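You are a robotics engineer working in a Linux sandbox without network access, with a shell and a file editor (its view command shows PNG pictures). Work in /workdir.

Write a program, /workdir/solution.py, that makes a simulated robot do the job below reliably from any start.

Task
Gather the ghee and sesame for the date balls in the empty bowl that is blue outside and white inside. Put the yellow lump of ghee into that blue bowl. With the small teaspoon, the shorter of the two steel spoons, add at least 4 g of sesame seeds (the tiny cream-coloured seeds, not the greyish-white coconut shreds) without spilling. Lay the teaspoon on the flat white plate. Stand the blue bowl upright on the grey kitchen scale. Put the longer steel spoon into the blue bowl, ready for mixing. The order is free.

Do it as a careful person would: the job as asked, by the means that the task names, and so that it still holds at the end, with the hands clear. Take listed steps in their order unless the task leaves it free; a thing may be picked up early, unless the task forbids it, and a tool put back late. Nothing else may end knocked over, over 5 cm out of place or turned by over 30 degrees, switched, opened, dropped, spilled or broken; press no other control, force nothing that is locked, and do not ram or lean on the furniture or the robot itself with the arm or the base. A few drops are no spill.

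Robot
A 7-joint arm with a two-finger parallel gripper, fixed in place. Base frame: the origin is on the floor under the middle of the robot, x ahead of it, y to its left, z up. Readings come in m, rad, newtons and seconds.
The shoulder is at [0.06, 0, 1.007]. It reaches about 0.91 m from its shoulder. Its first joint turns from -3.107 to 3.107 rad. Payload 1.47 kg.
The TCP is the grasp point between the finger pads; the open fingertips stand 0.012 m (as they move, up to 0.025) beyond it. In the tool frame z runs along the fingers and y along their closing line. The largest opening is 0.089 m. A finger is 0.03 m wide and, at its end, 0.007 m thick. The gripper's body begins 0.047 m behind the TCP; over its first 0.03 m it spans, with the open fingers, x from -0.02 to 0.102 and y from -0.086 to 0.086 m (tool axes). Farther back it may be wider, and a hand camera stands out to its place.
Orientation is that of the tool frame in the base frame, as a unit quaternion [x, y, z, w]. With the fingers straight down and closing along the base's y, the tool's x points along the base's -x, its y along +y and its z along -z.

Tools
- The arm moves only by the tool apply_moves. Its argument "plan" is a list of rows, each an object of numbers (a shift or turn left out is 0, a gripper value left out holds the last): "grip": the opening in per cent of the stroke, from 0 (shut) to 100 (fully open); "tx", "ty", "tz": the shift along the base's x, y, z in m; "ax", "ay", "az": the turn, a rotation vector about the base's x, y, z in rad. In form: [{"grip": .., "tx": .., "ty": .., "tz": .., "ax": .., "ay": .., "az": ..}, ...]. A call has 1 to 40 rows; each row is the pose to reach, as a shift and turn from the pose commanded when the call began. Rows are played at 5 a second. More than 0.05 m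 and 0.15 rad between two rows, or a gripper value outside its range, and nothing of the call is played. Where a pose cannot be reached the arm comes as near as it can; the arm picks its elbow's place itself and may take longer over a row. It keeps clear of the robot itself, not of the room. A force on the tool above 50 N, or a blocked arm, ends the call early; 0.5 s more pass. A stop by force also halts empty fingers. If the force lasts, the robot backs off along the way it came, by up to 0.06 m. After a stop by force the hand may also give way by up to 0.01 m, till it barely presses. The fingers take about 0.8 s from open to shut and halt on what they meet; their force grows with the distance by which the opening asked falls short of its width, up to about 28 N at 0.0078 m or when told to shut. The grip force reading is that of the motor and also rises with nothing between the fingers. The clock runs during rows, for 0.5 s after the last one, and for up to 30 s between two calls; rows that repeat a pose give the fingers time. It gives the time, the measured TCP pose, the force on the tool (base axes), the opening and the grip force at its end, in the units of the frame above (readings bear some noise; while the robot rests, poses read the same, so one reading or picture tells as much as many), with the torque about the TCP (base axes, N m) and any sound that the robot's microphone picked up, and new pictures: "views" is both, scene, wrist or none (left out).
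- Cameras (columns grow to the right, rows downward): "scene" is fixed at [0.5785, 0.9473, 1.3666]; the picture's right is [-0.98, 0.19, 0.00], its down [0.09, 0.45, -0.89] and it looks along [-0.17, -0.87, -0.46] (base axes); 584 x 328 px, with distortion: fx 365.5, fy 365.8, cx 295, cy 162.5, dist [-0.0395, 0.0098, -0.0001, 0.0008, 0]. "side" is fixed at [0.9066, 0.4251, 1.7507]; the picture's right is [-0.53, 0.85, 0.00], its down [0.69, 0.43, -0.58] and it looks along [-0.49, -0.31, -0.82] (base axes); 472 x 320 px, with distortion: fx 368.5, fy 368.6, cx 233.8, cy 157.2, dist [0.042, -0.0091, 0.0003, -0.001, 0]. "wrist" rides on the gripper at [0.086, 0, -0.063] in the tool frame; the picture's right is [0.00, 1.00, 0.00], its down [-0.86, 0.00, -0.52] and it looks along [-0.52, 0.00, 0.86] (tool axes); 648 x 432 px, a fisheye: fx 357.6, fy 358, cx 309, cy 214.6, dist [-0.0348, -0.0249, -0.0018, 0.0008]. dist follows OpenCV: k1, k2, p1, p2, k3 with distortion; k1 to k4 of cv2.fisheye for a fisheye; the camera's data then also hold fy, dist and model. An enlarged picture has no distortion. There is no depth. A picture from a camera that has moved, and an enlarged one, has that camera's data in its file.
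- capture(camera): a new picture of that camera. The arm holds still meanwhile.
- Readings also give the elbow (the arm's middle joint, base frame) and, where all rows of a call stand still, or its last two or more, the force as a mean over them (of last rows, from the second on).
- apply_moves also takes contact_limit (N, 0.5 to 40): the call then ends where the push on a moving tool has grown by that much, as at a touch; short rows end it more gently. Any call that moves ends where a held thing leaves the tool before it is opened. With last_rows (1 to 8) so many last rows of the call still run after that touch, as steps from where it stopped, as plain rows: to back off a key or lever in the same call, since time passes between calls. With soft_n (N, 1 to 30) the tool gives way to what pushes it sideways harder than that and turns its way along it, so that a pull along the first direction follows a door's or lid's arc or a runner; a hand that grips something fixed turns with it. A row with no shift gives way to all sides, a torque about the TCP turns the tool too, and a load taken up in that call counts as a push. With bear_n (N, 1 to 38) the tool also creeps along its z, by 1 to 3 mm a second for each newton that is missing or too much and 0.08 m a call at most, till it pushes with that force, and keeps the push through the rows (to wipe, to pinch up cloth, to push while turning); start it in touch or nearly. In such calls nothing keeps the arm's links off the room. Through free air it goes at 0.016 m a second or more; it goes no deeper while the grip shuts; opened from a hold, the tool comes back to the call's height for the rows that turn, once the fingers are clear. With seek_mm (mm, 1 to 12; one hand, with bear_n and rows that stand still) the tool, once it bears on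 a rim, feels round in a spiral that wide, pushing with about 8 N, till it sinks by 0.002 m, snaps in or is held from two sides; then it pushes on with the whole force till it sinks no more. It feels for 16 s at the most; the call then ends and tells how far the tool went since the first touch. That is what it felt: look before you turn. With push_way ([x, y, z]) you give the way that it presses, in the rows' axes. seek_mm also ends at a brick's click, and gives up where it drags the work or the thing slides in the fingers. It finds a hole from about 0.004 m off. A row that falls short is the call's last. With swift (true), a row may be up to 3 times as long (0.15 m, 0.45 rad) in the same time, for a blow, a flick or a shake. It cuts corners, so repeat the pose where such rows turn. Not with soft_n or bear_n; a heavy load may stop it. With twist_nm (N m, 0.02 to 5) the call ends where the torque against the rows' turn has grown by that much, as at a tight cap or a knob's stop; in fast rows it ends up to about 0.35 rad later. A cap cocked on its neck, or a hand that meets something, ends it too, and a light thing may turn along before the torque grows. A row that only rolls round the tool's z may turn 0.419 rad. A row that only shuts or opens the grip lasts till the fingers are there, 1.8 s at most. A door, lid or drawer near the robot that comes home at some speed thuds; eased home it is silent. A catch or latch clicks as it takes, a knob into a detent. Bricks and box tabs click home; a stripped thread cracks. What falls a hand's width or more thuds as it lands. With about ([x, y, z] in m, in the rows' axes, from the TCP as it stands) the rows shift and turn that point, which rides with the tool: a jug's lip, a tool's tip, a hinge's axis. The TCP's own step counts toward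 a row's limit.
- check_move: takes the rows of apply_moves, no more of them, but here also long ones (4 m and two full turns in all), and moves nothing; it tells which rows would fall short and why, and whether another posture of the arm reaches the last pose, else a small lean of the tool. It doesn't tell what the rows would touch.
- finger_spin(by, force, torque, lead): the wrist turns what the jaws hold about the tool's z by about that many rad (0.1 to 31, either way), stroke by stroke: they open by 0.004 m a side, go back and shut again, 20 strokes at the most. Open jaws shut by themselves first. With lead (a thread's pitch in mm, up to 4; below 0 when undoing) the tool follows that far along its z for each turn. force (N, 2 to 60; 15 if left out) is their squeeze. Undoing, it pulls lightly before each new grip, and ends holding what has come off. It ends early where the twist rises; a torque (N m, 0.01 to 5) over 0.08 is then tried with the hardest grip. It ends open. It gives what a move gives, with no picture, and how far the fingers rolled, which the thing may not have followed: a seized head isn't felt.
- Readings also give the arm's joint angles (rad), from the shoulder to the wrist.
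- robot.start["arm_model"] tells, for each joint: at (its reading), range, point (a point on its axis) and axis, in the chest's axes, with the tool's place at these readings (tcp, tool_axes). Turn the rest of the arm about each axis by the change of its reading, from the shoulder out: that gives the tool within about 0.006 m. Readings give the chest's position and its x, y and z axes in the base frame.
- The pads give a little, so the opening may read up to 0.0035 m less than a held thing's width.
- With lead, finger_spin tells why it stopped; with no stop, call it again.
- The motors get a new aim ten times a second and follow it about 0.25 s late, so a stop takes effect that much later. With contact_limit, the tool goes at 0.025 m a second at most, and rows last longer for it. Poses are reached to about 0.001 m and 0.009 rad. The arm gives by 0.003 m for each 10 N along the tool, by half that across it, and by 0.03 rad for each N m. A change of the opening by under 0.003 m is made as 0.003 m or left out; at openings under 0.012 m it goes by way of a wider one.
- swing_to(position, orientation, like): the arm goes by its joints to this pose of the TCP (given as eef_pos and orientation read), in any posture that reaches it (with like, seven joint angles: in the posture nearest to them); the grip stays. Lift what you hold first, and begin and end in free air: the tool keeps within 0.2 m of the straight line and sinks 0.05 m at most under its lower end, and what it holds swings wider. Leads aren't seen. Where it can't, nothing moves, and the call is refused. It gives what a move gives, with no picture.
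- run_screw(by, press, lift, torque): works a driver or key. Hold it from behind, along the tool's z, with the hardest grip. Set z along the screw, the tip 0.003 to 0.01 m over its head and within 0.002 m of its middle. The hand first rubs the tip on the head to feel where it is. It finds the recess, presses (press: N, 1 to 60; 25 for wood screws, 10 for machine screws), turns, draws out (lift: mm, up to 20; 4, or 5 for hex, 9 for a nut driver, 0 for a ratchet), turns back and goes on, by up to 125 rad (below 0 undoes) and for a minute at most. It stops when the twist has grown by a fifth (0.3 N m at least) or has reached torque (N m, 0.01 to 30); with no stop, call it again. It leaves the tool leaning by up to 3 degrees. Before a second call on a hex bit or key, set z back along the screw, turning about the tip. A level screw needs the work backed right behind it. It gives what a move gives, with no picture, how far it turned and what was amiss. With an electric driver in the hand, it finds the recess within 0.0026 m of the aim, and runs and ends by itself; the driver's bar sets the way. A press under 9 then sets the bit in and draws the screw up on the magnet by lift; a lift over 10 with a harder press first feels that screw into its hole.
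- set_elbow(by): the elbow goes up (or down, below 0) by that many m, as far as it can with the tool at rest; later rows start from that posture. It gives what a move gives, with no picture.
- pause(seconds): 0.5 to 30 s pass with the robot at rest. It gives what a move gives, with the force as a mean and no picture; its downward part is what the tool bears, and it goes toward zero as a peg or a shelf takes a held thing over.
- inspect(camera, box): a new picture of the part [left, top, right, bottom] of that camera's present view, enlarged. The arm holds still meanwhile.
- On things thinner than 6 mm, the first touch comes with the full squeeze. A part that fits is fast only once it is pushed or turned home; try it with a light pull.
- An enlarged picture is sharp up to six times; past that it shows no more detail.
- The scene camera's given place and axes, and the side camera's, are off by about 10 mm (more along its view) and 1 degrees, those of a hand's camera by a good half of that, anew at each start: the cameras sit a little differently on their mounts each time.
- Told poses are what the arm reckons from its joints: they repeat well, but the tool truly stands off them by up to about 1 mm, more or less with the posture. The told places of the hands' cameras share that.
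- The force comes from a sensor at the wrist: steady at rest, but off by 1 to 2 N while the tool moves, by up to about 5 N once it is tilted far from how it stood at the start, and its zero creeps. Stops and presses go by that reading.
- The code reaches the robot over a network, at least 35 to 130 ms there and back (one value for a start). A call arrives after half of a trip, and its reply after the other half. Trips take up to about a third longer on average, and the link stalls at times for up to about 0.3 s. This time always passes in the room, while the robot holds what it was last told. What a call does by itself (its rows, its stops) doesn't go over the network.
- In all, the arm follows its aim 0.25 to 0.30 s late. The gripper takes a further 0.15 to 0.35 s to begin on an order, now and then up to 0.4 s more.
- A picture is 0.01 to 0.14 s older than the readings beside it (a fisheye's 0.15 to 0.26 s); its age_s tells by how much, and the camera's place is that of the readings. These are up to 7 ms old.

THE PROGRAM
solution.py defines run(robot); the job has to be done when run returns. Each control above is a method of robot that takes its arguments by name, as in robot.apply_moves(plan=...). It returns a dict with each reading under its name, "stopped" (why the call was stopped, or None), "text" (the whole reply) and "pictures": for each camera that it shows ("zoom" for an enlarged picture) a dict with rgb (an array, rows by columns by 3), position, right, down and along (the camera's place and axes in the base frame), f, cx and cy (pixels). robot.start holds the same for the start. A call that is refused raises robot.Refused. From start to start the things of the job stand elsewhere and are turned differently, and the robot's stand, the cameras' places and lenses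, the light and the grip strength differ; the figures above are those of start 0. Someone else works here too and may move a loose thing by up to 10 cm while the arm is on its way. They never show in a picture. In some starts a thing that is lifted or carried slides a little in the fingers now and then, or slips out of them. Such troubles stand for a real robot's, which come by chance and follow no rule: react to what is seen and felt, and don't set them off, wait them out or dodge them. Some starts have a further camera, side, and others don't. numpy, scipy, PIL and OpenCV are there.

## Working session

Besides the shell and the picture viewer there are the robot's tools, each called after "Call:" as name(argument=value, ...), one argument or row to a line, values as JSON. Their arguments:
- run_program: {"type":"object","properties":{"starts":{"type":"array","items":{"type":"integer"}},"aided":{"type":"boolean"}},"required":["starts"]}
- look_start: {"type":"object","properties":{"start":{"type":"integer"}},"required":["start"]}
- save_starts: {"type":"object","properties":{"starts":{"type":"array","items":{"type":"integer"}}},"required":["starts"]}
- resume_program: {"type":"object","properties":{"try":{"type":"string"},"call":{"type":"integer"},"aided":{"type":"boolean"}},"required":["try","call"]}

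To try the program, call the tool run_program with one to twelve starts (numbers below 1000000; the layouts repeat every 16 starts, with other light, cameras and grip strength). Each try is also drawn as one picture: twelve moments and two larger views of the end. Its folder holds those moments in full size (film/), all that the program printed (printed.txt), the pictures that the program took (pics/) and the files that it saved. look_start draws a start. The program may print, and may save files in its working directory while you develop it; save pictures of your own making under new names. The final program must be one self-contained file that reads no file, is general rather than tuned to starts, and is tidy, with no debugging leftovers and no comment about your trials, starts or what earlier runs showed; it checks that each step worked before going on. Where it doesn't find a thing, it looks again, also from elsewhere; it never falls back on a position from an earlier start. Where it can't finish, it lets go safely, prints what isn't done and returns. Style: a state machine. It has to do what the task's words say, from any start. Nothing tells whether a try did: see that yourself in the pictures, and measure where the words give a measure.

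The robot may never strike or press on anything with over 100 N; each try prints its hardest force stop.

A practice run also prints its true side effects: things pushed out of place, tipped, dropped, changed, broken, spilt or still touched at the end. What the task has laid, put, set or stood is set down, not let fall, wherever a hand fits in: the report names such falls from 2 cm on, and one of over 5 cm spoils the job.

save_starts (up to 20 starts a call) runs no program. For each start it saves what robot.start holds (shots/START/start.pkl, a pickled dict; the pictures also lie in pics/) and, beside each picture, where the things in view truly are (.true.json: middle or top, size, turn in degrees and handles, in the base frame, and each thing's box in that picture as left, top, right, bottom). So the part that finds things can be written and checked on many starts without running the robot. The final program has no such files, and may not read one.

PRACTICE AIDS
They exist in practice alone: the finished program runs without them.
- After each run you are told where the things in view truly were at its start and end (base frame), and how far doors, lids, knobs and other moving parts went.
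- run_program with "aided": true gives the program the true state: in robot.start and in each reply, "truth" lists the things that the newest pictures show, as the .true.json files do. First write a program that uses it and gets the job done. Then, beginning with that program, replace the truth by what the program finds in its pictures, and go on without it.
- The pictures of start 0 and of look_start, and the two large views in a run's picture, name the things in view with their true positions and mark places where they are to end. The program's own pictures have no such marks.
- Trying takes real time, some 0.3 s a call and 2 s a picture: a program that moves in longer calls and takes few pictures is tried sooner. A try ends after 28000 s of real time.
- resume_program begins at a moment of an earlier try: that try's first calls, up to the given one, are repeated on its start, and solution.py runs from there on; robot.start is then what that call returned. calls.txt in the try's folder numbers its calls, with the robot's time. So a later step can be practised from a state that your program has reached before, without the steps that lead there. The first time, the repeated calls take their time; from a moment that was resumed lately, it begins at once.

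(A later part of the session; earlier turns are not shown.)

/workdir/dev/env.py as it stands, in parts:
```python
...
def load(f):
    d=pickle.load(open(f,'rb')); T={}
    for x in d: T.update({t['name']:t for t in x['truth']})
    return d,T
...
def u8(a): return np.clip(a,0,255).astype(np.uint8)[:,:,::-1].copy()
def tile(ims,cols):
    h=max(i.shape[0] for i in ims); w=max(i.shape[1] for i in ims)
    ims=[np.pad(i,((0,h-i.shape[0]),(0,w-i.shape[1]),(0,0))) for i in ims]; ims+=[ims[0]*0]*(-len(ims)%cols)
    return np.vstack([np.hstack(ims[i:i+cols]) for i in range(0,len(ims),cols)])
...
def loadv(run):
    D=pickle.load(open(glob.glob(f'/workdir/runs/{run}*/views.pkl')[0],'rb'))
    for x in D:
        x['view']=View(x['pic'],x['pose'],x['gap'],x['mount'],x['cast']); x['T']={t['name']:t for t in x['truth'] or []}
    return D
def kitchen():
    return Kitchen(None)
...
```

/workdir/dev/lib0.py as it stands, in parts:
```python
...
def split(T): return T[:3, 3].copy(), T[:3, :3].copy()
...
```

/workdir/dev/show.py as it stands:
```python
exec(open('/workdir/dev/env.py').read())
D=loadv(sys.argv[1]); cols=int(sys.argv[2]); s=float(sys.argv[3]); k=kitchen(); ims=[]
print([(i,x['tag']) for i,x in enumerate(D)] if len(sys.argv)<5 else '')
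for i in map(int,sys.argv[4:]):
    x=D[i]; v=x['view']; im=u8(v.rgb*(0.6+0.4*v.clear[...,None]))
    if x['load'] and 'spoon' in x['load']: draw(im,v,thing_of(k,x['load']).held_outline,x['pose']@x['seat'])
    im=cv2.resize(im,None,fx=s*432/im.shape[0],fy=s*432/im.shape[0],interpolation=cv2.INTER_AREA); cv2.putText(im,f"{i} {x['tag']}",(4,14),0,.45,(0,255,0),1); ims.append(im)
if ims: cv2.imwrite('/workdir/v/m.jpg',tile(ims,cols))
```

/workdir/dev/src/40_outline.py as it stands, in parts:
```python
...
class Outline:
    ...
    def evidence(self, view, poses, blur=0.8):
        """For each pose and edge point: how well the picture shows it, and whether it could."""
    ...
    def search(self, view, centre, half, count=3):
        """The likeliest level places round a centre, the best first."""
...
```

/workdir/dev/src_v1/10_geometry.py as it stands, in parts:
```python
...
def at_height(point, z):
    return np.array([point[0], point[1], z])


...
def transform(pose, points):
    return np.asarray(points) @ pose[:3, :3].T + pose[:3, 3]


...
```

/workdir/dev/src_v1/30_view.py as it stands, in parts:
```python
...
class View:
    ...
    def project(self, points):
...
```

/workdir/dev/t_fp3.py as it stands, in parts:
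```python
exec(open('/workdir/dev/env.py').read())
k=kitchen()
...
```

Call:
run_program(
  starts=[107,105,114,20],
  aided=true,
)

```text
start 107: the program ran to its end; ended at 250 s after 128 calls; force stops 0; side effects: none; picture: runs/014_start107/film.png
truly, at the start (base frame, m): ghee lump middle [0.284, 0.354, 0.919]; cereal bowl middle [0.511, 0.125, 0.934], turned 140.0 degrees; teaspoon middle [0.449, 0.499, 0.907], turned 49.0 degrees; sesame bowl middle [0.653, 0.249, 0.925], turned -45.0 degrees; side plate middle [0.283, 0.354, 0.91], turned -45.0 degrees; kitchen scale pan top [0.39, 0.632, 0.918], turned -41.0 degrees; spoon middle [0.67, 0.007, 0.909], turned 149.0 degrees; kitchen scale tare button middle [0.363, 0.518, 0.919], slid to -0.0 (shut 0.0, open 0.002); walnut piece middle [0.539, 0.354, 0.932], turned -19.0 degrees; kitchen scale middle [0.378, 0.619, 0.909], turned -41.0 degrees; walnut piece middle [0.544, 0.338, 0.929], turned -42.0 degrees; walnut piece middle [0.557, 0.353, 0.927], turned -20.0 degrees; walnut half middle [0.561, 0.325, 0.933], turned -46.0 degrees; walnut half middle [0.562, 0.307, 0.93], turned -54.0 degrees; walnut piece middle [0.579, 0.375, 0.931], turned -45.0 degrees; walnut piece middle [0.578, 0.341, 0.929], turned -52.0 degrees
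truly, at the end (base frame, m): ghee lump middle [0.398, 0.645, 0.94]; cereal bowl middle [0.388, 0.631, 0.952], turned -173.0 degrees; teaspoon middle [0.282, 0.353, 0.913], turned -34.0 degrees; sesame bowl middle [0.653, 0.249, 0.925], turned -45.0 degrees; side plate middle [0.283, 0.354, 0.91], turned -45.0 degrees; kitchen scale pan top [0.39, 0.632, 0.918], turned -41.0 degrees; spoon middle [0.408, 0.669, 0.975], turned -118.0 degrees; kitchen scale tare button middle [0.363, 0.518, 0.919], slid to -0.0 (shut 0.0, open 0.002); kitchen scale middle [0.378, 0.619, 0.909], turned -41.0 degrees; walnut piece middle [0.539, 0.354, 0.932], turned -19.0 degrees; walnut piece middle [0.544, 0.338, 0.929], turned -42.0 degrees; walnut piece middle [0.557, 0.353, 0.927], turned -20.0 degrees; walnut piece middle [0.568, 0.363, 0.927], turned -46.0 degrees; walnut piece middle [0.543, 0.311, 0.93], turned -34.0 degrees; walnut piece middle [0.579, 0.375, 0.931], turned -45.0 degrees; pistachio bowl middle [0.596, 0.449, 0.925], turned -45.0 degrees
truly, parts that move: kitchen scale tare button slides from 0 (shut) to 2 (open) mm: -0 at the start, -0 to -0 on the way, -0 at the end; pulse key slides from 0 (shut) to 2 (open) mm: -0 at the start, -0 to -0 on the way, -0 at the end
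The job is done.
tries [1, 1, 1, 1] scoops 3 seeds 8.6 [0.94, 0.73, 0.92] t 250.1

start 105: the program ran to its end; ended at 718 s after 468 calls; force stops 0; side effects: none; picture: runs/014_start105/film.png
truly, at the start (base frame, m): ghee lump middle [0.319, 0.318, 0.919]; cereal bowl middle [0.41, 0.106, 0.934], turned 28.0 degrees; teaspoon middle [0.534, 0.453, 0.907], turned -140.0 degrees; sesame bowl middle [0.688, 0.213, 0.925], turned -45.0 degrees; side plate middle [0.318, 0.318, 0.91], turned -45.0 degrees; kitchen scale pan top [0.425, 0.597, 0.918], turned -41.0 degrees; spoon middle [0.677, 0.021, 0.909], turned -76.0 degrees
truly, at the end (base frame, m): ghee lump middle [0.436, 0.605, 0.939]; cereal bowl middle [0.424, 0.595, 0.952], turned 69.0 degrees; teaspoon middle [0.319, 0.318, 0.913], turned -40.0 degrees; sesame bowl middle [0.688, 0.213, 0.925], turned -45.0 degrees; side plate middle [0.318, 0.318, 0.91], turned -45.0 degrees; kitchen scale pan top [0.425, 0.597, 0.918], turned -41.0 degrees; spoon middle [0.444, 0.633, 0.975], turned -119.0 degrees; kitchen scale tare button middle [0.399, 0.483, 0.919], slid to -0.0 (shut 0.0, open 0.002); kitchen scale middle [0.413, 0.584, 0.909], turned -41.0 degrees; walnut piece middle [0.575, 0.319, 0.932], turned -18.0 degrees; walnut piece middle [0.579, 0.303, 0.929], turned -42.0 degrees; walnut piece middle [0.591, 0.318, 0.927], turned -19.0 degrees; walnut piece middle [0.602, 0.327, 0.927], turned -42.0 degrees; walnut piece middle [0.613, 0.34, 0.931], turned -46.0 degrees; walnut piece middle [0.578, 0.276, 0.93], turned -33.0 degrees; pistachio bowl middle [0.631, 0.413, 0.925], turned -45.0 degrees
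truly, parts that move: kitchen scale tare button slides from 0 (shut) to 2 (open) mm: -0 at the start, -0 to -0 on the way, -0 at the end; top left island unit drawer slides from 0 (shut) to 475 (open) mm: 0 at the start, 0 to 0 on the way, 0 at the end; pulse key slides from 0 (shut) to 2 (open) mm: -0 at the start, -0 to -0 on the way, -0 at the end
Trouble in put_ghee: the ghee is not in the bowl
Trouble in take_ghee: the ghee was not where it had been seen
Trouble in take_ghee: the ghee was not where it had been seen
Trouble in take_ghee: the ghee was not where it had been seen
Trouble in take_ghee: the ghee was not where it had been seen
Trouble in take_ghee: the ghee was not where it had been seen
Trouble in pour: seeds stayed on the teaspoon
Trouble in pour: seeds stayed on the teaspoon
Trouble in pour: seeds stayed on the teaspoon
Trouble in pour: the blue bowl is not where it was
Trouble in take_teaspoon: the teaspoon does not show between the fingers
Trouble in take_teaspoon: the teaspoon does not show between the fingers
Not done: the ghee in the blue bowl; the sesame in the blue bowl
tries [6, 6, 1, 1, 1] scoops 2 seeds 3.4 [0.99, 0.91] t 717.5

start 114: the program ran to its end; ended at 706 s after 397 calls; force stops 0; side effects: teaspoon was dropped, not set down; teaspoon was let fall 5 cm into its place; picture: runs/014_start114/film.png
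truly, at the start (base frame, m): ghee lump middle [0.319, 0.318, 0.919]; cereal bowl middle [0.407, 0.13, 0.934], turned -127.0 degrees; teaspoon middle [0.502, 0.484, 0.907], turned -124.0 degrees; sesame bowl middle [0.688, 0.213, 0.925], turned -45.0 degrees; side plate middle [0.318, 0.318, 0.91], turned -45.0 degrees; kitchen scale pan top [0.425, 0.597, 0.918], turned -41.0 degrees; spoon middle [0.549, -0.012, 0.909], turned -128.0 degrees
truly, at the end (base frame, m): ghee lump middle [0.433, 0.604, 0.939]; cereal bowl middle [0.422, 0.593, 0.952], turned -88.0 degrees; teaspoon middle [0.316, 0.336, 0.916], turned -99.0 degrees; sesame bowl middle [0.688, 0.213, 0.925], turned -45.0 degrees; side plate middle [0.318, 0.318, 0.91], turned -45.0 degrees; kitchen scale pan top [0.425, 0.597, 0.918], turned -41.0 degrees; spoon middle [0.447, 0.623, 0.979], turned -112.0 degrees; kitchen scale tare button middle [0.399, 0.483, 0.919], slid to -0.0 (shut 0.0, open 0.002); kitchen scale middle [0.413, 0.584, 0.909], turned -41.0 degrees; walnut piece middle [0.575, 0.319, 0.932], turned -19.0 degrees; walnut piece middle [0.579, 0.303, 0.929], turned -42.0 degrees; walnut piece middle [0.592, 0.318, 0.927], turned -20.0 degrees; walnut piece middle [0.603, 0.328, 0.927], turned -46.0 degrees; walnut piece middle [0.578, 0.276, 0.93], turned -34.0 degrees; walnut piece middle [0.614, 0.34, 0.931], turned -45.0 degrees; pistachio bowl middle [0.631, 0.413, 0.925], turned -45.0 degrees
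truly, parts that move: kitchen scale tare button slides from 0 (shut) to 2 (open) mm: -0 at the start, -0 to -0 on the way, -0 at the end; pulse key slides from 0 (shut) to 2 (open) mm: -0 at the start, -0 to -0 on the way, -0 at the end
Trouble in scoop: the place is out of reach
Trouble in scoop: the place is out of reach
Trouble in scoop: the place is out of reach
Trouble in take_teaspoon: the teaspoon does not show between the fingers
Trouble in scoop: the place is out of reach
Trouble in scoop: the place is out of reach
Trouble in recover: stopped in row 6: the held thing left the tool; the commanded pose is now the measured one
Trouble in scoop: the place is out of reach
Trouble in take_teaspoon: the teaspoon was not where it had been seen
Trouble in take_teaspoon: the teaspoon was not where it had been seen
Trouble in take_teaspoon: the teaspoon was not where it had been seen
Trouble in take_teaspoon: the teaspoon was not where it had been seen
Trouble in take_teaspoon: the teaspoon was not where it had been seen
Trouble in take_teaspoon: the teaspoon was not where it had been seen
Trouble in take_teaspoon: the teaspoon was not where it had been seen
Trouble in put_long_spoon: stopped in row 7: the held thing left the tool; the commanded pose is now the measured one
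Not done: the sesame in the blue bowl; the teaspoon on the plate
tries [1, 6, 6, 1, 2] scoops 0 seeds 0.0 None t 705.6

start 20: the program ran to its end; ended at 725 s after 365 calls; force stops 0; side effects: none; picture: runs/014_start20/film.png
truly, at the start (base frame, m): ghee lump middle [0.284, 0.354, 0.919]; cereal bowl middle [0.445, 0.154, 0.934], turned 151.0 degrees; teaspoon middle [0.493, 0.512, 0.907], turned 52.0 degrees; sesame bowl middle [0.653, 0.249, 0.925], turned -45.0 degrees; side plate middle [0.283, 0.354, 0.91], turned -45.0 degrees; kitchen scale pan top [0.39, 0.632, 0.918], turned -41.0 degrees; spoon middle [0.592, 0.017, 0.909], turned 148.0 degrees
truly, at the end (base frame, m): ghee lump middle [0.397, 0.648, 0.941]; cereal bowl middle [0.389, 0.631, 0.952], turned -170.0 degrees; teaspoon middle [0.282, 0.352, 0.913], turned -34.0 degrees; sesame bowl middle [0.653, 0.249, 0.925], turned -45.0 degrees; side plate middle [0.281, 0.353, 0.91], turned -45.0 degrees; kitchen scale pan top [0.39, 0.632, 0.918], turned -41.0 degrees; spoon middle [0.408, 0.67, 0.978], turned -117.0 degrees; kitchen scale tare button middle [0.363, 0.518, 0.919], slid to -0.0 (shut 0.0, open 0.002); kitchen scale middle [0.378, 0.619, 0.909], turned -41.0 degrees; walnut piece middle [0.539, 0.354, 0.932], turned -19.0 degrees; walnut piece middle [0.544, 0.338, 0.929], turned -42.0 degrees; walnut piece middle [0.557, 0.353, 0.927], turned -20.0 degrees; walnut piece middle [0.568, 0.363, 0.927], turned -46.0 degrees; walnut piece middle [0.543, 0.311, 0.93], turned -34.0 degrees; walnut piece middle [0.579, 0.375, 0.931], turned -45.0 degrees; pistachio bowl middle [0.596, 0.449, 0.925], turned -45.0 degrees
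truly, parts that move: kitchen scale tare button slides from 0 (shut) to 2 (open) mm: -0 at the start, -0 to -0 on the way, -0 at the end; pulse key slides from 0 (shut) to 2 (open) mm: -0 at the start, -0 to -0 on the way, -0 at the end
Trouble in put_ghee: stopped in row 5: the held thing left the tool; the commanded pose is now the measured one
Trouble in take_ghee: the ghee did not come up
Trouble in pour: seeds stayed on the teaspoon
Trouble in pour: seeds stayed on the teaspoon
Trouble in pour: seeds stayed on the teaspoon
Trouble in pour: seeds stayed on the teaspoon
Trouble in pour: seeds stayed on the teaspoon
Trouble in pour: seeds stayed on the teaspoon
Trouble in pour: seeds stayed on the teaspoon
Trouble in pour: seeds stayed on the teaspoon
Trouble in pour: seeds stayed on the teaspoon
Trouble in pour: seeds stayed on the teaspoon
Trouble in pour: seeds stayed on the teaspoon
Trouble in pour: seeds stayed on the teaspoon
Trouble in pour: seeds stayed on the teaspoon
Trouble in pour: seeds stayed on the teaspoon
Trouble in pour: seeds stayed on the teaspoon
Trouble in pour: seeds stayed on the teaspoon
Trouble in pour: seeds stayed on the teaspoon
Trouble in pour: seeds stayed on the teaspoon
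Not done: the sesame in the blue bowl
tries [3, 6, 1, 1, 1] scoops 6 seeds 15.0 [0.96, 0.97, 0.94, 0.79, 0.71, 0.81] t 724.5
```

```bash
cd /workdir; cat > dev/lg.sh <<'E'
grep -v "apply_moves\|swing_to" /workdir/runs/$1*/log.txt | awk '/^   pic/{p=$2; next} {print (p!=""? "["p"]":"") $0; p=""}' | sed 's/np.float[0-9]*//g' | cut -c1-${4:-190} | sed -n "$2,$3p"
E
bash dev/lg.sh 014_start105 17 34; echo; bash dev/lg.sh 014_start105 1 400 | grep -A42 -m1 "^take_teaspoon"; echo ==== 20;  bash dev/lg.sh 014_start20 17 60
```

```text
[4]   sight sesame ((0.35), [0.688, 0.213, 0.9]) err [-0.0, -0.0, 0.0] yaw 0/-45.0 tilt 0/0
take_ghee 30.6
[5]   sight ghee ((0.91), [0.318, 0.317, 0.905]) err [-0.001, -0.001, 0.0] yaw 0/None tilt 0/None
[6]put_ghee 49.9
[7]   sight blue bowl (0.62, [0.41, 0.105, 0.9]) err [0.0, -0.001, 0.0] yaw 0/28.0 tilt 0/0
[8]   sight ghee None 
TROUBLE the ghee is not in the bowl
recover 63.8
take_ghee 66.9
[9]   sight ghee None 
[10]   sight ghee ((0.81), [0.426, 0.105, 0.909]) err [0.0, -0.0, 0.002] yaw 0/None tilt 0/None
[11]   sight ghee None 
[12]   sight ghee ((0.81), [0.426, 0.104, 0.909]) err [0.0, -0.001, 0.002] yaw 0/None tilt 0/None
[13]   sight ghee None 
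[14]   sight ghee ((0.81), [0.427, 0.104, 0.909]) err [0.001, -0.001, 0.002] yaw 0/None tilt 0/None
[15]   sight ghee None 
[16]   sight ghee ((0.8), [0.426, 0.105, 0.909]) err [0.0, -0.0, 0.002] yaw 0/None tilt 0/None
TROUBLE the ghee was not where it had been seen

take_teaspoon 229.8
[49]   sight teaspoon (0.71, [0.535, 0.452, 0.9]) err [0.001, -0.001, 0.0] yaw -140/-140.0 tilt 0/0
[50]   track True 0.64 moved [0.0, 0.001, -0.0] [-0.0, -0.036, -0.017] angles [-3.124, 0.184, 0.001] err [-0.0, -0.001, 0.0] yaw -141/-141.0 tilt 2/1
lay_teaspoon 244.8
[51]   track True 0.54 moved [-0.0, -0.0, -0.0] [0.0, -0.02, 0.014] angles [-3.139, 0.203, 0.001] err [0.001, 0.0, 0.0] yaw -40/-41.0 tilt 1/3
   sight plate (0.84, [0.32, 0.318, 0.9]) err [0.002, 0.0, 0.0] yaw 0/-45.0 tilt 0/0
[52]   sight teaspoon (0.39, [0.32, 0.317, 0.905]) err [0.001, -0.001, -0.001] yaw -41/-41.0 tilt 0/0
take_teaspoon 260.0
[53]   sight teaspoon (0.43, [0.318, 0.319, 0.905]) err [-0.001, 0.001, -0.001] yaw -39/-41.0 tilt 0/0
[54]   track True 0.3 moved [0.002, -0.0, 0.001] [-0.005, 0.363, -0.032] angles [0.033, 0.512, -0.003] err [0.001, 0.0, 0.005] yaw -41/-39.0 tilt 21/18
scoop 278.5
[55]   track True 0.31 moved [0.001, -0.0, -0.0] [-0.0, 0.024, 0.016] angles [0.018, 0.536, -0.004] err [0.0, 0.001, 0.005] yaw -66/-66.0 tilt 3/8
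   sight sesame (1.0, [0.688, 0.214, 0.9]) err [-0.0, 0.001, 0.0] yaw 0/-45.0 tilt 0/0
[56]   covered 0.99 3.89
pour 293.8
[57]   sight blue bowl (0.58, [0.411, 0.104, 0.9]) err [-0.0, -0.001, 0.0] yaw 0/27.0 tilt 0/0
   covered 0.98 3.88
[58]   covered 0.34 0.47
TROUBLE seeds stayed on the teaspoon
recover 308.4
pour 310.2
[59]   sight blue bowl (0.58, [0.41, 0.105, 0.9]) err [-0.001, -0.0, 0.0] yaw 0/27.0 tilt 0/0
   covered 0.32 0.41
[60]   covered 0.33 0.43
TROUBLE seeds stayed on the teaspoon
recover 319.7
pour 321.6
[61]   sight blue bowl (0.56, [0.412, 0.105, 0.9]) err [0.001, 0.0, 0.0] yaw 0/27.0 tilt 0/0
   covered 0.34 0.46
[62]   covered 0.32 0.41
TROUBLE seeds stayed on the teaspoon
recover 331.0
take_teaspoon 343.8
[63]   sight teaspoon (0.51, [0.315, 0.319, 0.905]) err [-0.001, 0.001, -0.001] yaw -39/-39.0 tilt 0/5
[64]   sight teaspoon (0.5, [0.315, 0.319, 0.905]) err [-0.001, 0.001, -0.001] yaw -39/-39.0 tilt 0/5
[65]   track True 0.45 moved [-0.001, -0.0, 0.0] [-0.0, -0.025, 0.004] angles [-0.003, 0.117, -0.0] err [-0.002, 0.001, -0.001] yaw -39/-39.0 tilt 1/3
scoop 362.8
[66]   sight sesame (1.0, [0.688, 0.214, 0.9]) err [-0.0, 0.001, 0.0] yaw 0/-45.0 tilt 0/0
[67]   covered 0.91 3.31
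pour 377.6
[68]   sight blue bowl None 
[69]   sight blue bowl None 
[70]   sight blue bowl None 
==== 20
   sight long spoon (0.63, [0.593, 0.014, 0.9]) err [0.001, -0.003, 0.0] yaw 149/148.0 tilt 0/0
   sight long spoon (0.64, [0.592, 0.016, 0.9]) err [-0.0, -0.001, 0.0] yaw 148/148.0 tilt 0/0
[4]   sight sesame ((0.38), [0.652, 0.247, 0.9]) err [-0.001, -0.002, 0.0] yaw 0/-45.0 tilt 0/0
take_ghee 29.3
[5]   sight ghee ((0.9), [0.282, 0.353, 0.905]) err [-0.002, -0.001, 0.0] yaw 0/None tilt 0/None
[6]put_ghee 51.8
TROUBLE stopped in row 5: the held thing left the tool; the commanded pose is now the measured one
recover 53.6
[8]   sight ghee ((0.92), [0.282, 0.346, 0.905]) err [-0.002, -0.0, 0.0] yaw 0/None tilt 0/None
take_ghee 61.6
[9]   sight ghee ((0.9), [0.282, 0.346, 0.905]) err [-0.002, -0.0, 0.0] yaw 0/None tilt 0/None
[10]TROUBLE the ghee did not come up
recover 82.3
[12]   sight ghee ((0.95), [0.279, 0.334, 0.905]) err [-0.001, -0.0, -0.001] yaw 0/None tilt 0/None
take_ghee 91.4
[13]   sight ghee ((0.91), [0.279, 0.334, 0.905]) err [-0.001, -0.0, -0.001] yaw 0/None tilt 0/None
[14]put_ghee 110.3
[15]   sight blue bowl (0.79, [0.444, 0.153, 0.9]) err [-0.001, -0.001, 0.0] yaw 0/151.0 tilt 0/0
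[16]   sight ghee ((0.94), [0.458, 0.16, 0.909]) err [-0.001, 0.002, 0.001] yaw 0/None tilt 0/None
take_teaspoon 125.2
[17]   sight teaspoon (0.67, [0.493, 0.51, 0.9]) err [0.0, -0.002, 0.0] yaw 52/52.0 tilt 0/0
[18]   track True 0.63 moved [-0.0, 0.001, -0.0] [0.0, -0.004, -0.014] angles [0.015, 0.144, 0.001] err [-0.0, -0.002, -0.0] yaw 51/52.0 tilt 0/1
scoop 139.7
[19]   track True 0.41 moved [0.001, -0.001, -0.0] [-0.0, 0.059, 0.018] angles [-0.003, 0.203, 0.001] err [0.001, -0.0, 0.0] yaw 110/109.0 tilt 1/4
   sight sesame (1.0, [0.653, 0.248, 0.9]) err [-0.0, -0.001, 0.0] yaw 0/-45.0 tilt 0/0
[20]   covered 0.96 3.69
pour 155.3
[21]   sight blue bowl (0.74, [0.445, 0.154, 0.9]) err [0.0, -0.0, 0.0] yaw 0/151.0 tilt 0/0
   covered 0.94 3.5
[22]   covered 0.39 0.62
TROUBLE seeds stayed on the teaspoon
recover 169.3
pour 171.3
[23]   sight blue bowl (0.76, [0.445, 0.154, 0.9]) err [0.0, -0.0, 0.0] yaw 0/151.0 tilt 0/0
   covered 0.4 0.64
[24]   covered 0.32 0.42
TROUBLE seeds stayed on the teaspoon
recover 181.1
pour 183.1
[25]   sight blue bowl (0.74, [0.445, 0.153, 0.9]) err [0.0, -0.001, 0.0] yaw 0/151.0 tilt 0/0
   covered 0.32 0.4
[26]   covered 0.34 0.46
TROUBLE seeds stayed on the teaspoon
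recover 192.9
```

```bash
cd /workdir && python dev/show.py 014_start105 4 0.55 8 9 10 52 53 54 58 68 && cp v/m.jpg v/a.jpg && python dev/show.py 014_start20 4 0.55 6 10 22 24 && python -c "
import cv2,numpy as np
cv2.imwrite('/workdir/v/m.jpg',np.vstack([cv2.imread('/workdir/v/a.jpg'),cv2.imread('/workdir/v/m.jpg')]))"; grep -n -B12 -A3 "did not come up" runs/014_start20/log.txt | cut -c1-170; grep -B16 -m1 "left the tool" runs/014_start20/log.txt | cut -c1-170
```

```text
67-   sight ghee (np.float64(0.9), [0.282, 0.346, 0.905]) err [-0.002, -0.0, 0.0] yaw 0/None tilt 0/None
68-   apply_moves 5 t 66.9 p [0.282, 0.346, 0.978] F [0.5, 0.1, -0.1] gap 0.0805 gf 0.0 q7 -0.014 q3 0.072 
69-   apply_moves 12 t 70.0 p [0.282, 0.346, 0.933] F [0.2, 0.1, -0.1] gap 0.0805 gf 0.0 q7 -0.012 q3 0.08 
70-   apply_moves 2 t 71.5 p [0.282, 0.346, 0.933] F [0.2, 0.2, -0.1] gap 0.0664 gf 0.0 q7 -0.012 q3 0.08 
71-   apply_moves 2 t 72.6 p [0.282, 0.346, 0.933] F [0.2, 0.3, -0.1] gap 0.0635 gf 0.0 q7 -0.012 q3 0.08 
72-   apply_moves 2 t 73.7 p [0.282, 0.346, 0.933] F [0.2, 0.4, -0.1] gap 0.0605 gf 0.1 q7 -0.012 q3 0.08 
73-   apply_moves 2 t 75.3 p [0.282, 0.346, 0.933] F [0.3, 0.3, -0.1] gap 0.0576 gf 0.1 q7 -0.012 q3 0.08 
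74-   apply_moves 2 t 76.9 p [0.282, 0.346, 0.933] F [0.4, 0.1, 0.3] gap 0.054 gf 1.6 q7 -0.012 q3 0.08 
75-   apply_moves 2 t 78.3 p [0.282, 0.346, 0.933] F [0.5, 0.2, 0.4] gap 0.052 gf 2.5 q7 -0.012 q3 0.08 
76-   apply_moves 2 t 79.6 p [0.282, 0.346, 0.933] F [0.1, 0.3, 0.8] gap 0.0491 gf 3.8 q7 -0.014 q3 0.08 
77-   apply_moves 6 t 82.3 p [0.282, 0.346, 0.96] F [0.3, 0.2, -0.4] gap 0.0481 gf 2.6 q7 -0.016 q3 0.082 
78-   pic 10 capture
79:TROUBLE the ghee did not come up
80-recover 82.3
81-   pic 11 capture
82-   apply_moves 2 t 84.2 p [0.282, 0.346, 0.96] F [0.1, 0.2, 0.1] gap 0.0599 gf 0.0 q7 -0.016 q3 0.082 
   apply_moves 3 t 31.2 p [0.614, 0.23, 1.09] F [0.1, 1.5, 0.3] gap 0.0887 gf 0.1 q7 0.005 q3 0.22 
   swing_to 0 t 33.8 p [0.284, 0.352, 1.09] F [-0.1, 0.1, -0.1] gap 0.0887 gf 0.1 q7 -0.01 q3 0.024 
   apply_moves 5 t 36.2 p [0.283, 0.352, 1.023] F [-0.1, 0.1, 0.1] gap 0.0887 gf 0.1 q7 0.002 q3 0.038 
   pic 5 capture
   sight ghee (np.float64(0.9), [0.282, 0.353, 0.905]) err [-0.002, -0.001, 0.0] yaw 0/None tilt 0/None
   apply_moves 5 t 38.0 p [0.282, 0.353, 0.978] F [0.1, 0.1, 0.2] gap 0.0799 gf 0.1 q7 -0.003 q3 0.047 
   apply_moves 12 t 41.1 p [0.282, 0.354, 0.933] F [0.2, 0.3, 0.0] gap 0.0799 gf 0.2 q7 -0.007 q3 0.052 
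   apply_moves 2 t 42.8 p [0.282, 0.354, 0.933] F [0.2, 0.2, 0.1] gap 0.0668 gf 0.1 q7 -0.007 q3 0.052 
   apply_moves 2 t 44.4 p [0.282, 0.354, 0.933] F [0.1, 0.3, 0.0] gap 0.0628 gf 0.1 q7 -0.007 q3 0.052 
   apply_moves 2 t 46.0 p [0.282, 0.354, 0.933] F [0.1, 0.3, 0.0] gap 0.0599 gf 0.1 q7 -0.007 q3 0.052 
   apply_moves 2 t 47.0 p [0.282, 0.354, 0.933] F [0.0, 0.3, 0.0] gap 0.0569 gf 0.3 q7 -0.007 q3 0.052 
   apply_moves 2 t 48.5 p [0.282, 0.354, 0.933] F [0.1, 0.1, 0.4] gap 0.0544 gf 1.7 q7 -0.007 q3 0.052 
   apply_moves 2 t 50.0 p [0.282, 0.354, 0.933] F [0.3, 0.0, 0.5] gap 0.0517 gf 3.3 q7 -0.007 q3 0.052 
   apply_moves 6 t 51.8 p [0.282, 0.354, 0.961] F [0.0, 0.1, -0.6] gap 0.0511 gf 2.3 q7 -0.009 q3 0.056 
   pic 6 capture
put_ghee 51.8
   apply_moves 17 t 53.6 p [0.297, 0.338, 1.013] F [0.2, 0.1, 0.2] gap 0.0504 gf 0.0 q7 -0.007 q3 0.037 stopped in row 5: the held thing left the tool; the commanded pose
```

View /workdir/v/m.jpg

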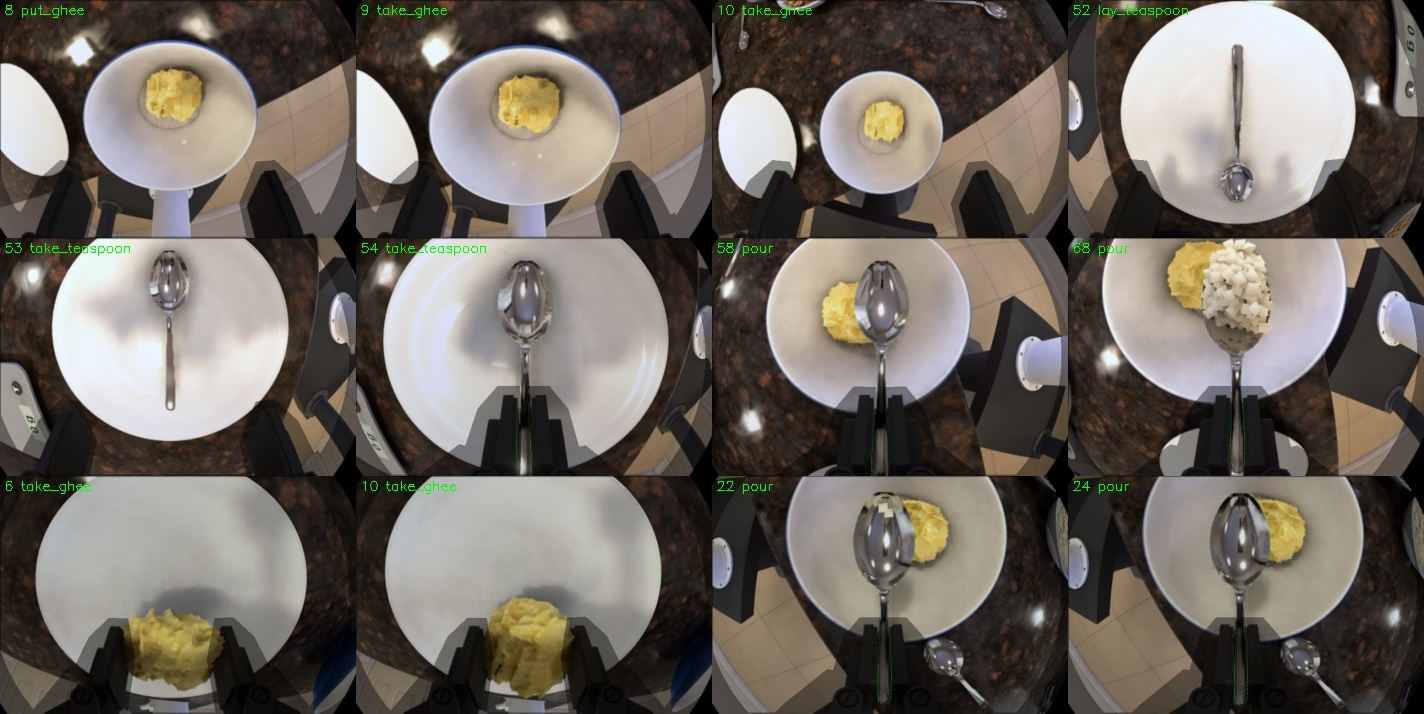

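```bash
cd /workdir && bash dev/lg.sh 014_start114 22 75; bash dev/lg.sh 014_start114 1 900 | tail -22; python - <<'E'
import cv2,glob,numpy as np
cv2.imwrite('/workdir/v/d.png',np.hstack([cv2.imread(f) for f in sorted(glob.glob('/workdir/runs/014*/display.png'))])); print(sorted(glob.glob('/workdir/runs/014*/display.png')))
E
```

```text
take_teaspoon 62.9
[9]   sight teaspoon (0.69, [0.5, 0.484, 0.9]) err [-0.002, 0.0, 0.0] yaw -124/-124.0 tilt 0/0
[10]   track True 0.51 moved [0.004, -0.0, -0.007] [0.002, -0.065, 0.075] angles [3.066, 0.063, 0.005] err [-0.002, -0.004, -0.006] yaw -120/-123.0 tilt 4/2
lay_teaspoon 76.6
[11]   track True 0.58 moved [-0.0, -0.001, 0.0] [0.0, 0.052, -0.016] angles [3.082, 0.011, 0.002] err [0.003, -0.003, -0.006] yaw -42/-45.0 tilt 3/4
   sight plate (0.8, [0.318, 0.316, 0.9]) err [0.0, -0.002, 0.0] yaw 0/-45.0 tilt 0/0
[12]   sight teaspoon (0.36, [0.309, 0.323, 0.905]) err [-0.007, 0.003, -0.001] yaw -40/-44.0 tilt 0/0
take_teaspoon 91.4
[13]   sight teaspoon (0.39, [0.317, 0.322, 0.905]) err [0.001, 0.002, -0.001] yaw -41/-44.0 tilt 0/0
[14]   track True 0.41 moved [-0.002, 0.0, -0.0] [0.0, 0.003, -0.012] angles [0.008, 0.15, -0.005] err [-0.001, 0.003, -0.001] yaw -41/-43.0 tilt 0/9
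scoop 110.0
TROUBLE the place is out of reach
recover 110.0
scoop 112.0
TROUBLE the place is out of reach
recover 112.0
scoop 113.8
TROUBLE the place is out of reach
recover 113.8
take_teaspoon 126.1
[15]   sight teaspoon (0.49, [0.316, 0.321, 0.905]) err [0.002, 0.003, -0.001] yaw -61/-61.0 tilt 0/13
[16]   sight teaspoon (0.47, [0.316, 0.321, 0.905]) err [0.002, 0.003, -0.001] yaw -61/-61.0 tilt 0/13
[17]   track False 0.1 moved [0.0, -0.0, 0.0] [0.0, 0.0, 0.0] angles [-0.003, 0.151, 0.001] err [0.002, 0.002, -0.003] yaw -61/-70.0 tilt 0/90
TROUBLE the teaspoon does not show between the fingers
recover 144.8
take_teaspoon 157.1
[18]   sight teaspoon (0.41, [0.312, 0.321, 0.905]) err [0.003, 0.003, -0.001] yaw -74/-78.0 tilt 0/13
[19]   sight teaspoon (0.45, [0.311, 0.321, 0.905]) err [0.002, 0.003, -0.001] yaw -77/-78.0 tilt 0/13
[20]   track True 0.34 moved [0.001, -0.001, -0.0] [-0.0, 0.047, 0.031] angles [-0.029, 0.196, 0.003] err [-0.001, 0.002, -0.001] yaw -75/-80.0 tilt 3/14
scoop 176.9
TROUBLE the place is out of reach
recover 176.9
scoop 179.0
TROUBLE the place is out of reach
recover 179.0
TROUBLE stopped in row 6: the held thing left the tool; the commanded pose is now the measured one
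recover 180.4
[21]   sight teaspoon (0.51, [0.311, 0.338, 0.905]) err [-0.001, 0.002, -0.004] yaw -96/-96.0 tilt 0/14
take_teaspoon 189.5
[22]   sight teaspoon (0.46, [0.316, 0.338, 0.905]) err [0.004, 0.002, -0.004] yaw -96/-96.0 tilt 0/14
[23]   track True 0.3 moved [0.001, 0.0, -0.0] [0.0, 0.027, 0.004] angles [-0.007, 0.175, -0.006] err [0.001, 0.001, -0.005] yaw -96/-99.0 tilt 2/14
scoop 205.4
TROUBLE the place is out of reach
recover 205.4
take_teaspoon 217.9
[24]   sight teaspoon None 
[25]   sight teaspoon (0.51, [0.315, 0.338, 0.905]) err [-0.001, 0.002, -0.004] yaw -99/-99.0 tilt 0/14
[26]   sight teaspoon None 
[27]   sight teaspoon (0.49, [0.315, 0.337, 0.905]) err [-0.001, 0.001, -0.004] yaw -99/-99.0 tilt 0/14
[28]   sight teaspoon None 
[29]   sight teaspoon (0.5, [0.315, 0.338, 0.905]) err [-0.001, 0.002, -0.004] yaw -99/-99.0 tilt 0/14
[30]   sight teaspoon None 
[31]   sight teaspoon (0.5, [0.315, 0.337, 0.905]) err [-0.001, 0.001, -0.004] yaw -99/-99.0 tilt 0/14
TROUBLE the teaspoon was not where it had been seen
TROUBLE the teaspoon was not where it had been seen
recover 607.1
take_bowl 610.7
[80]   sight blue bowl (0.78, [0.407, 0.129, 0.9]) err [-0.0, -0.001, 0.0] yaw 0/-127.0 tilt 0/0
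put_bowl 622.7
[81]   sight scale (0.78, [0.414, 0.58, 0.9]) err [0.001, -0.004, 0.0] yaw 49/-41.0 tilt 0/0
[82]   sight blue bowl (0.56, [0.421, 0.593, 0.918]) err [-0.001, -0.0, 0.0] yaw 0/-88.0 tilt 0/0
[83]   sight ghee ((0.88), [0.431, 0.605, 0.927]) err [-0.001, 0.0, 0.002] yaw 0/None tilt 0/None
take_long_spoon 641.8
[84]   sight long spoon (0.56, [0.548, -0.011, 0.9]) err [-0.001, 0.001, 0.0] yaw -128/-128.0 tilt 0/0
[85]   track True 0.67 moved [-0.002, -0.002, 0.0] [0.0, -0.026, 0.012] angles [3.128, 0.027, 0.002] err [-0.0, 0.003, 0.0] yaw -127/-127.0 tilt 1/5
put_long_spoon 656.3
TROUBLE stopped in row 7: the held thing left the tool; the commanded pose is now the measured one
recover 658.8
[86]   sight long spoon (0.58, [0.529, 0.066, 0.9]) err [0.0, 0.002, 0.0] yaw -130/-129.0 tilt 0/17
take_long_spoon 667.2
[87]   sight long spoon (0.59, [0.527, 0.064, 0.9]) err [-0.002, 0.0, 0.0] yaw -129/-129.0 tilt 0/17
[88]   track True 0.65 moved [-0.001, -0.001, -0.0] [0.0, -0.087, 0.005] angles [3.133, 0.09, 0.003] err [-0.002, 0.001, 0.0] yaw -129/-127.0 tilt 5/18
put_long_spoon 680.0
[89]   track True 0.59 moved [-0.001, -0.0, -0.0] [-0.0, -0.004, -0.004] angles [3.136, 0.095, 0.003] err [-0.002, 0.001, -0.001] yaw -122/-119.0 tilt 27/37
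   sight blue bowl (0.74, [0.42, 0.591, 0.918]) err [-0.002, -0.002, 0.0] yaw 0/-88.0 tilt 0/0
[90]withdraw 700.0
['/workdir/runs/014_start105/display.png', '/workdir/runs/014_start107/display.png', '/workdir/runs/014_start114/display.png', '/workdir/runs/014_start20/display.png']
```

View /workdir/v/d.png

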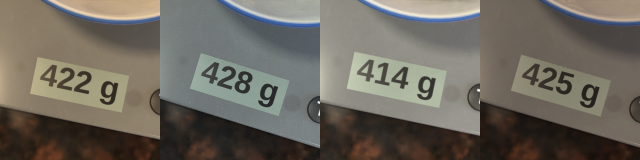

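```bash
cd /workdir && ls shots | head -30; cat > dev/t_z.py <<'E'
exec(open('/workdir/dev/env.py').read())
k=kitchen(); s=k.teaspoon; ims=[]
for run,ii in (('014_start105',(52,53,63)),('014_start114',(12,13,15)),('014_start107',(9,))):
    D=loadv(run)
    for i in ii:
        x=D[i]; v=x['view']; t=x['T']['teaspoon']; c=at_height(t['centre'],.905 if t['centre'][2]>.91 else .9)
        f=s.outline.search(v,c,.05)[0]; p=v.project(transform(f.pose,s.outline.points)); m=((p.min(0)+p.max(0))/2).astype(int)
        im=cv2.resize(u8(v.rgb),None,fx=2.5,fy=2.5,interpolation=cv2.INTER_CUBIC)
        ev=s.outline.evidence(v,f.pose)[0]
        for q,e in zip(p,ev): cv2.circle(im,tuple(np.rint((q+.5)*2.5-.5).astype(int)),1,(0,200,0) if e>.45 else (0,0,255),-1)
        x0=int(m[0]*2.5-100); y0=max(0,int(m[1]*2.5-400)); im=im[y0:y0+800,x0:x0+200].copy(); cv2.putText(im,f"{i} {f.score:.2f}",(4,14),0,.5,(255,0,0),1); ims.append(im)
cv2.imwrite('v/m.jpg',tile(ims,7))
E
python dev/t_z.py; python - <<'E'
import pickle,glob,numpy as np
np.set_printoptions(precision=4,suppress=True)
for f in sorted(glob.glob('/workdir/shots/*/start.pkl'))[:20]:
    s=pickle.load(open(f,'rb')); print(f.split('/')[-2],s['chest position'],np.array(s['arm_model']['point'][0]))
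print(s['arm_model']['range'])
E
```

```text
0
1
10
11
12
13
14
15
2
3
4
5
6
7
8
9
0 [0.0, -0.0001, 1.0071] [0.06 0.   0.  ]
1 [-0.0, 0.0002, 1.0072] [0.06 0.   0.  ]
10 [-0.0, 0.0002, 1.0072] [0.06 0.   0.  ]
11 [-0.0001, -0.0001, 1.007] [0.06 0.   0.  ]
12 [-0.0001, -0.0, 1.007] [0.06 0.   0.  ]
13 [-0.0001, 0.0001, 1.0068] [0.06 0.   0.  ]
14 [0.0, 0.0001, 1.0072] [0.06 0.   0.  ]
15 [0.0001, 0.0, 1.007] [0.06 0.   0.  ]
2 [0.0002, -0.0001, 1.007] [0.06 0.   0.  ]
3 [-0.0001, 0.0, 1.0071] [0.06 0.   0.  ]
4 [-0.0001, 0.0001, 1.007] [0.06 0.   0.  ]
5 [-0.0001, -0.0001, 1.0071] [0.06 0.   0.  ]
6 [-0.0002, 0.0001, 1.007] [0.06 0.   0.  ]
7 [0.0, 0.0, 1.0071] [0.06 0.   0.  ]
8 [-0.0002, 0.0001, 1.0071] [0.06 0.   0.  ]
9 [0.0, -0.0001, 1.007] [0.06 0.   0.  ]
[[-3.05433, 3.05433], [-2.02458, 2.05949], [-3.05433, 3.05433], [-0.05236, 3.15905], [-3.05433, 3.05433], [-1.65806, 3.10669], [-3.05433, 3.05433]]
```

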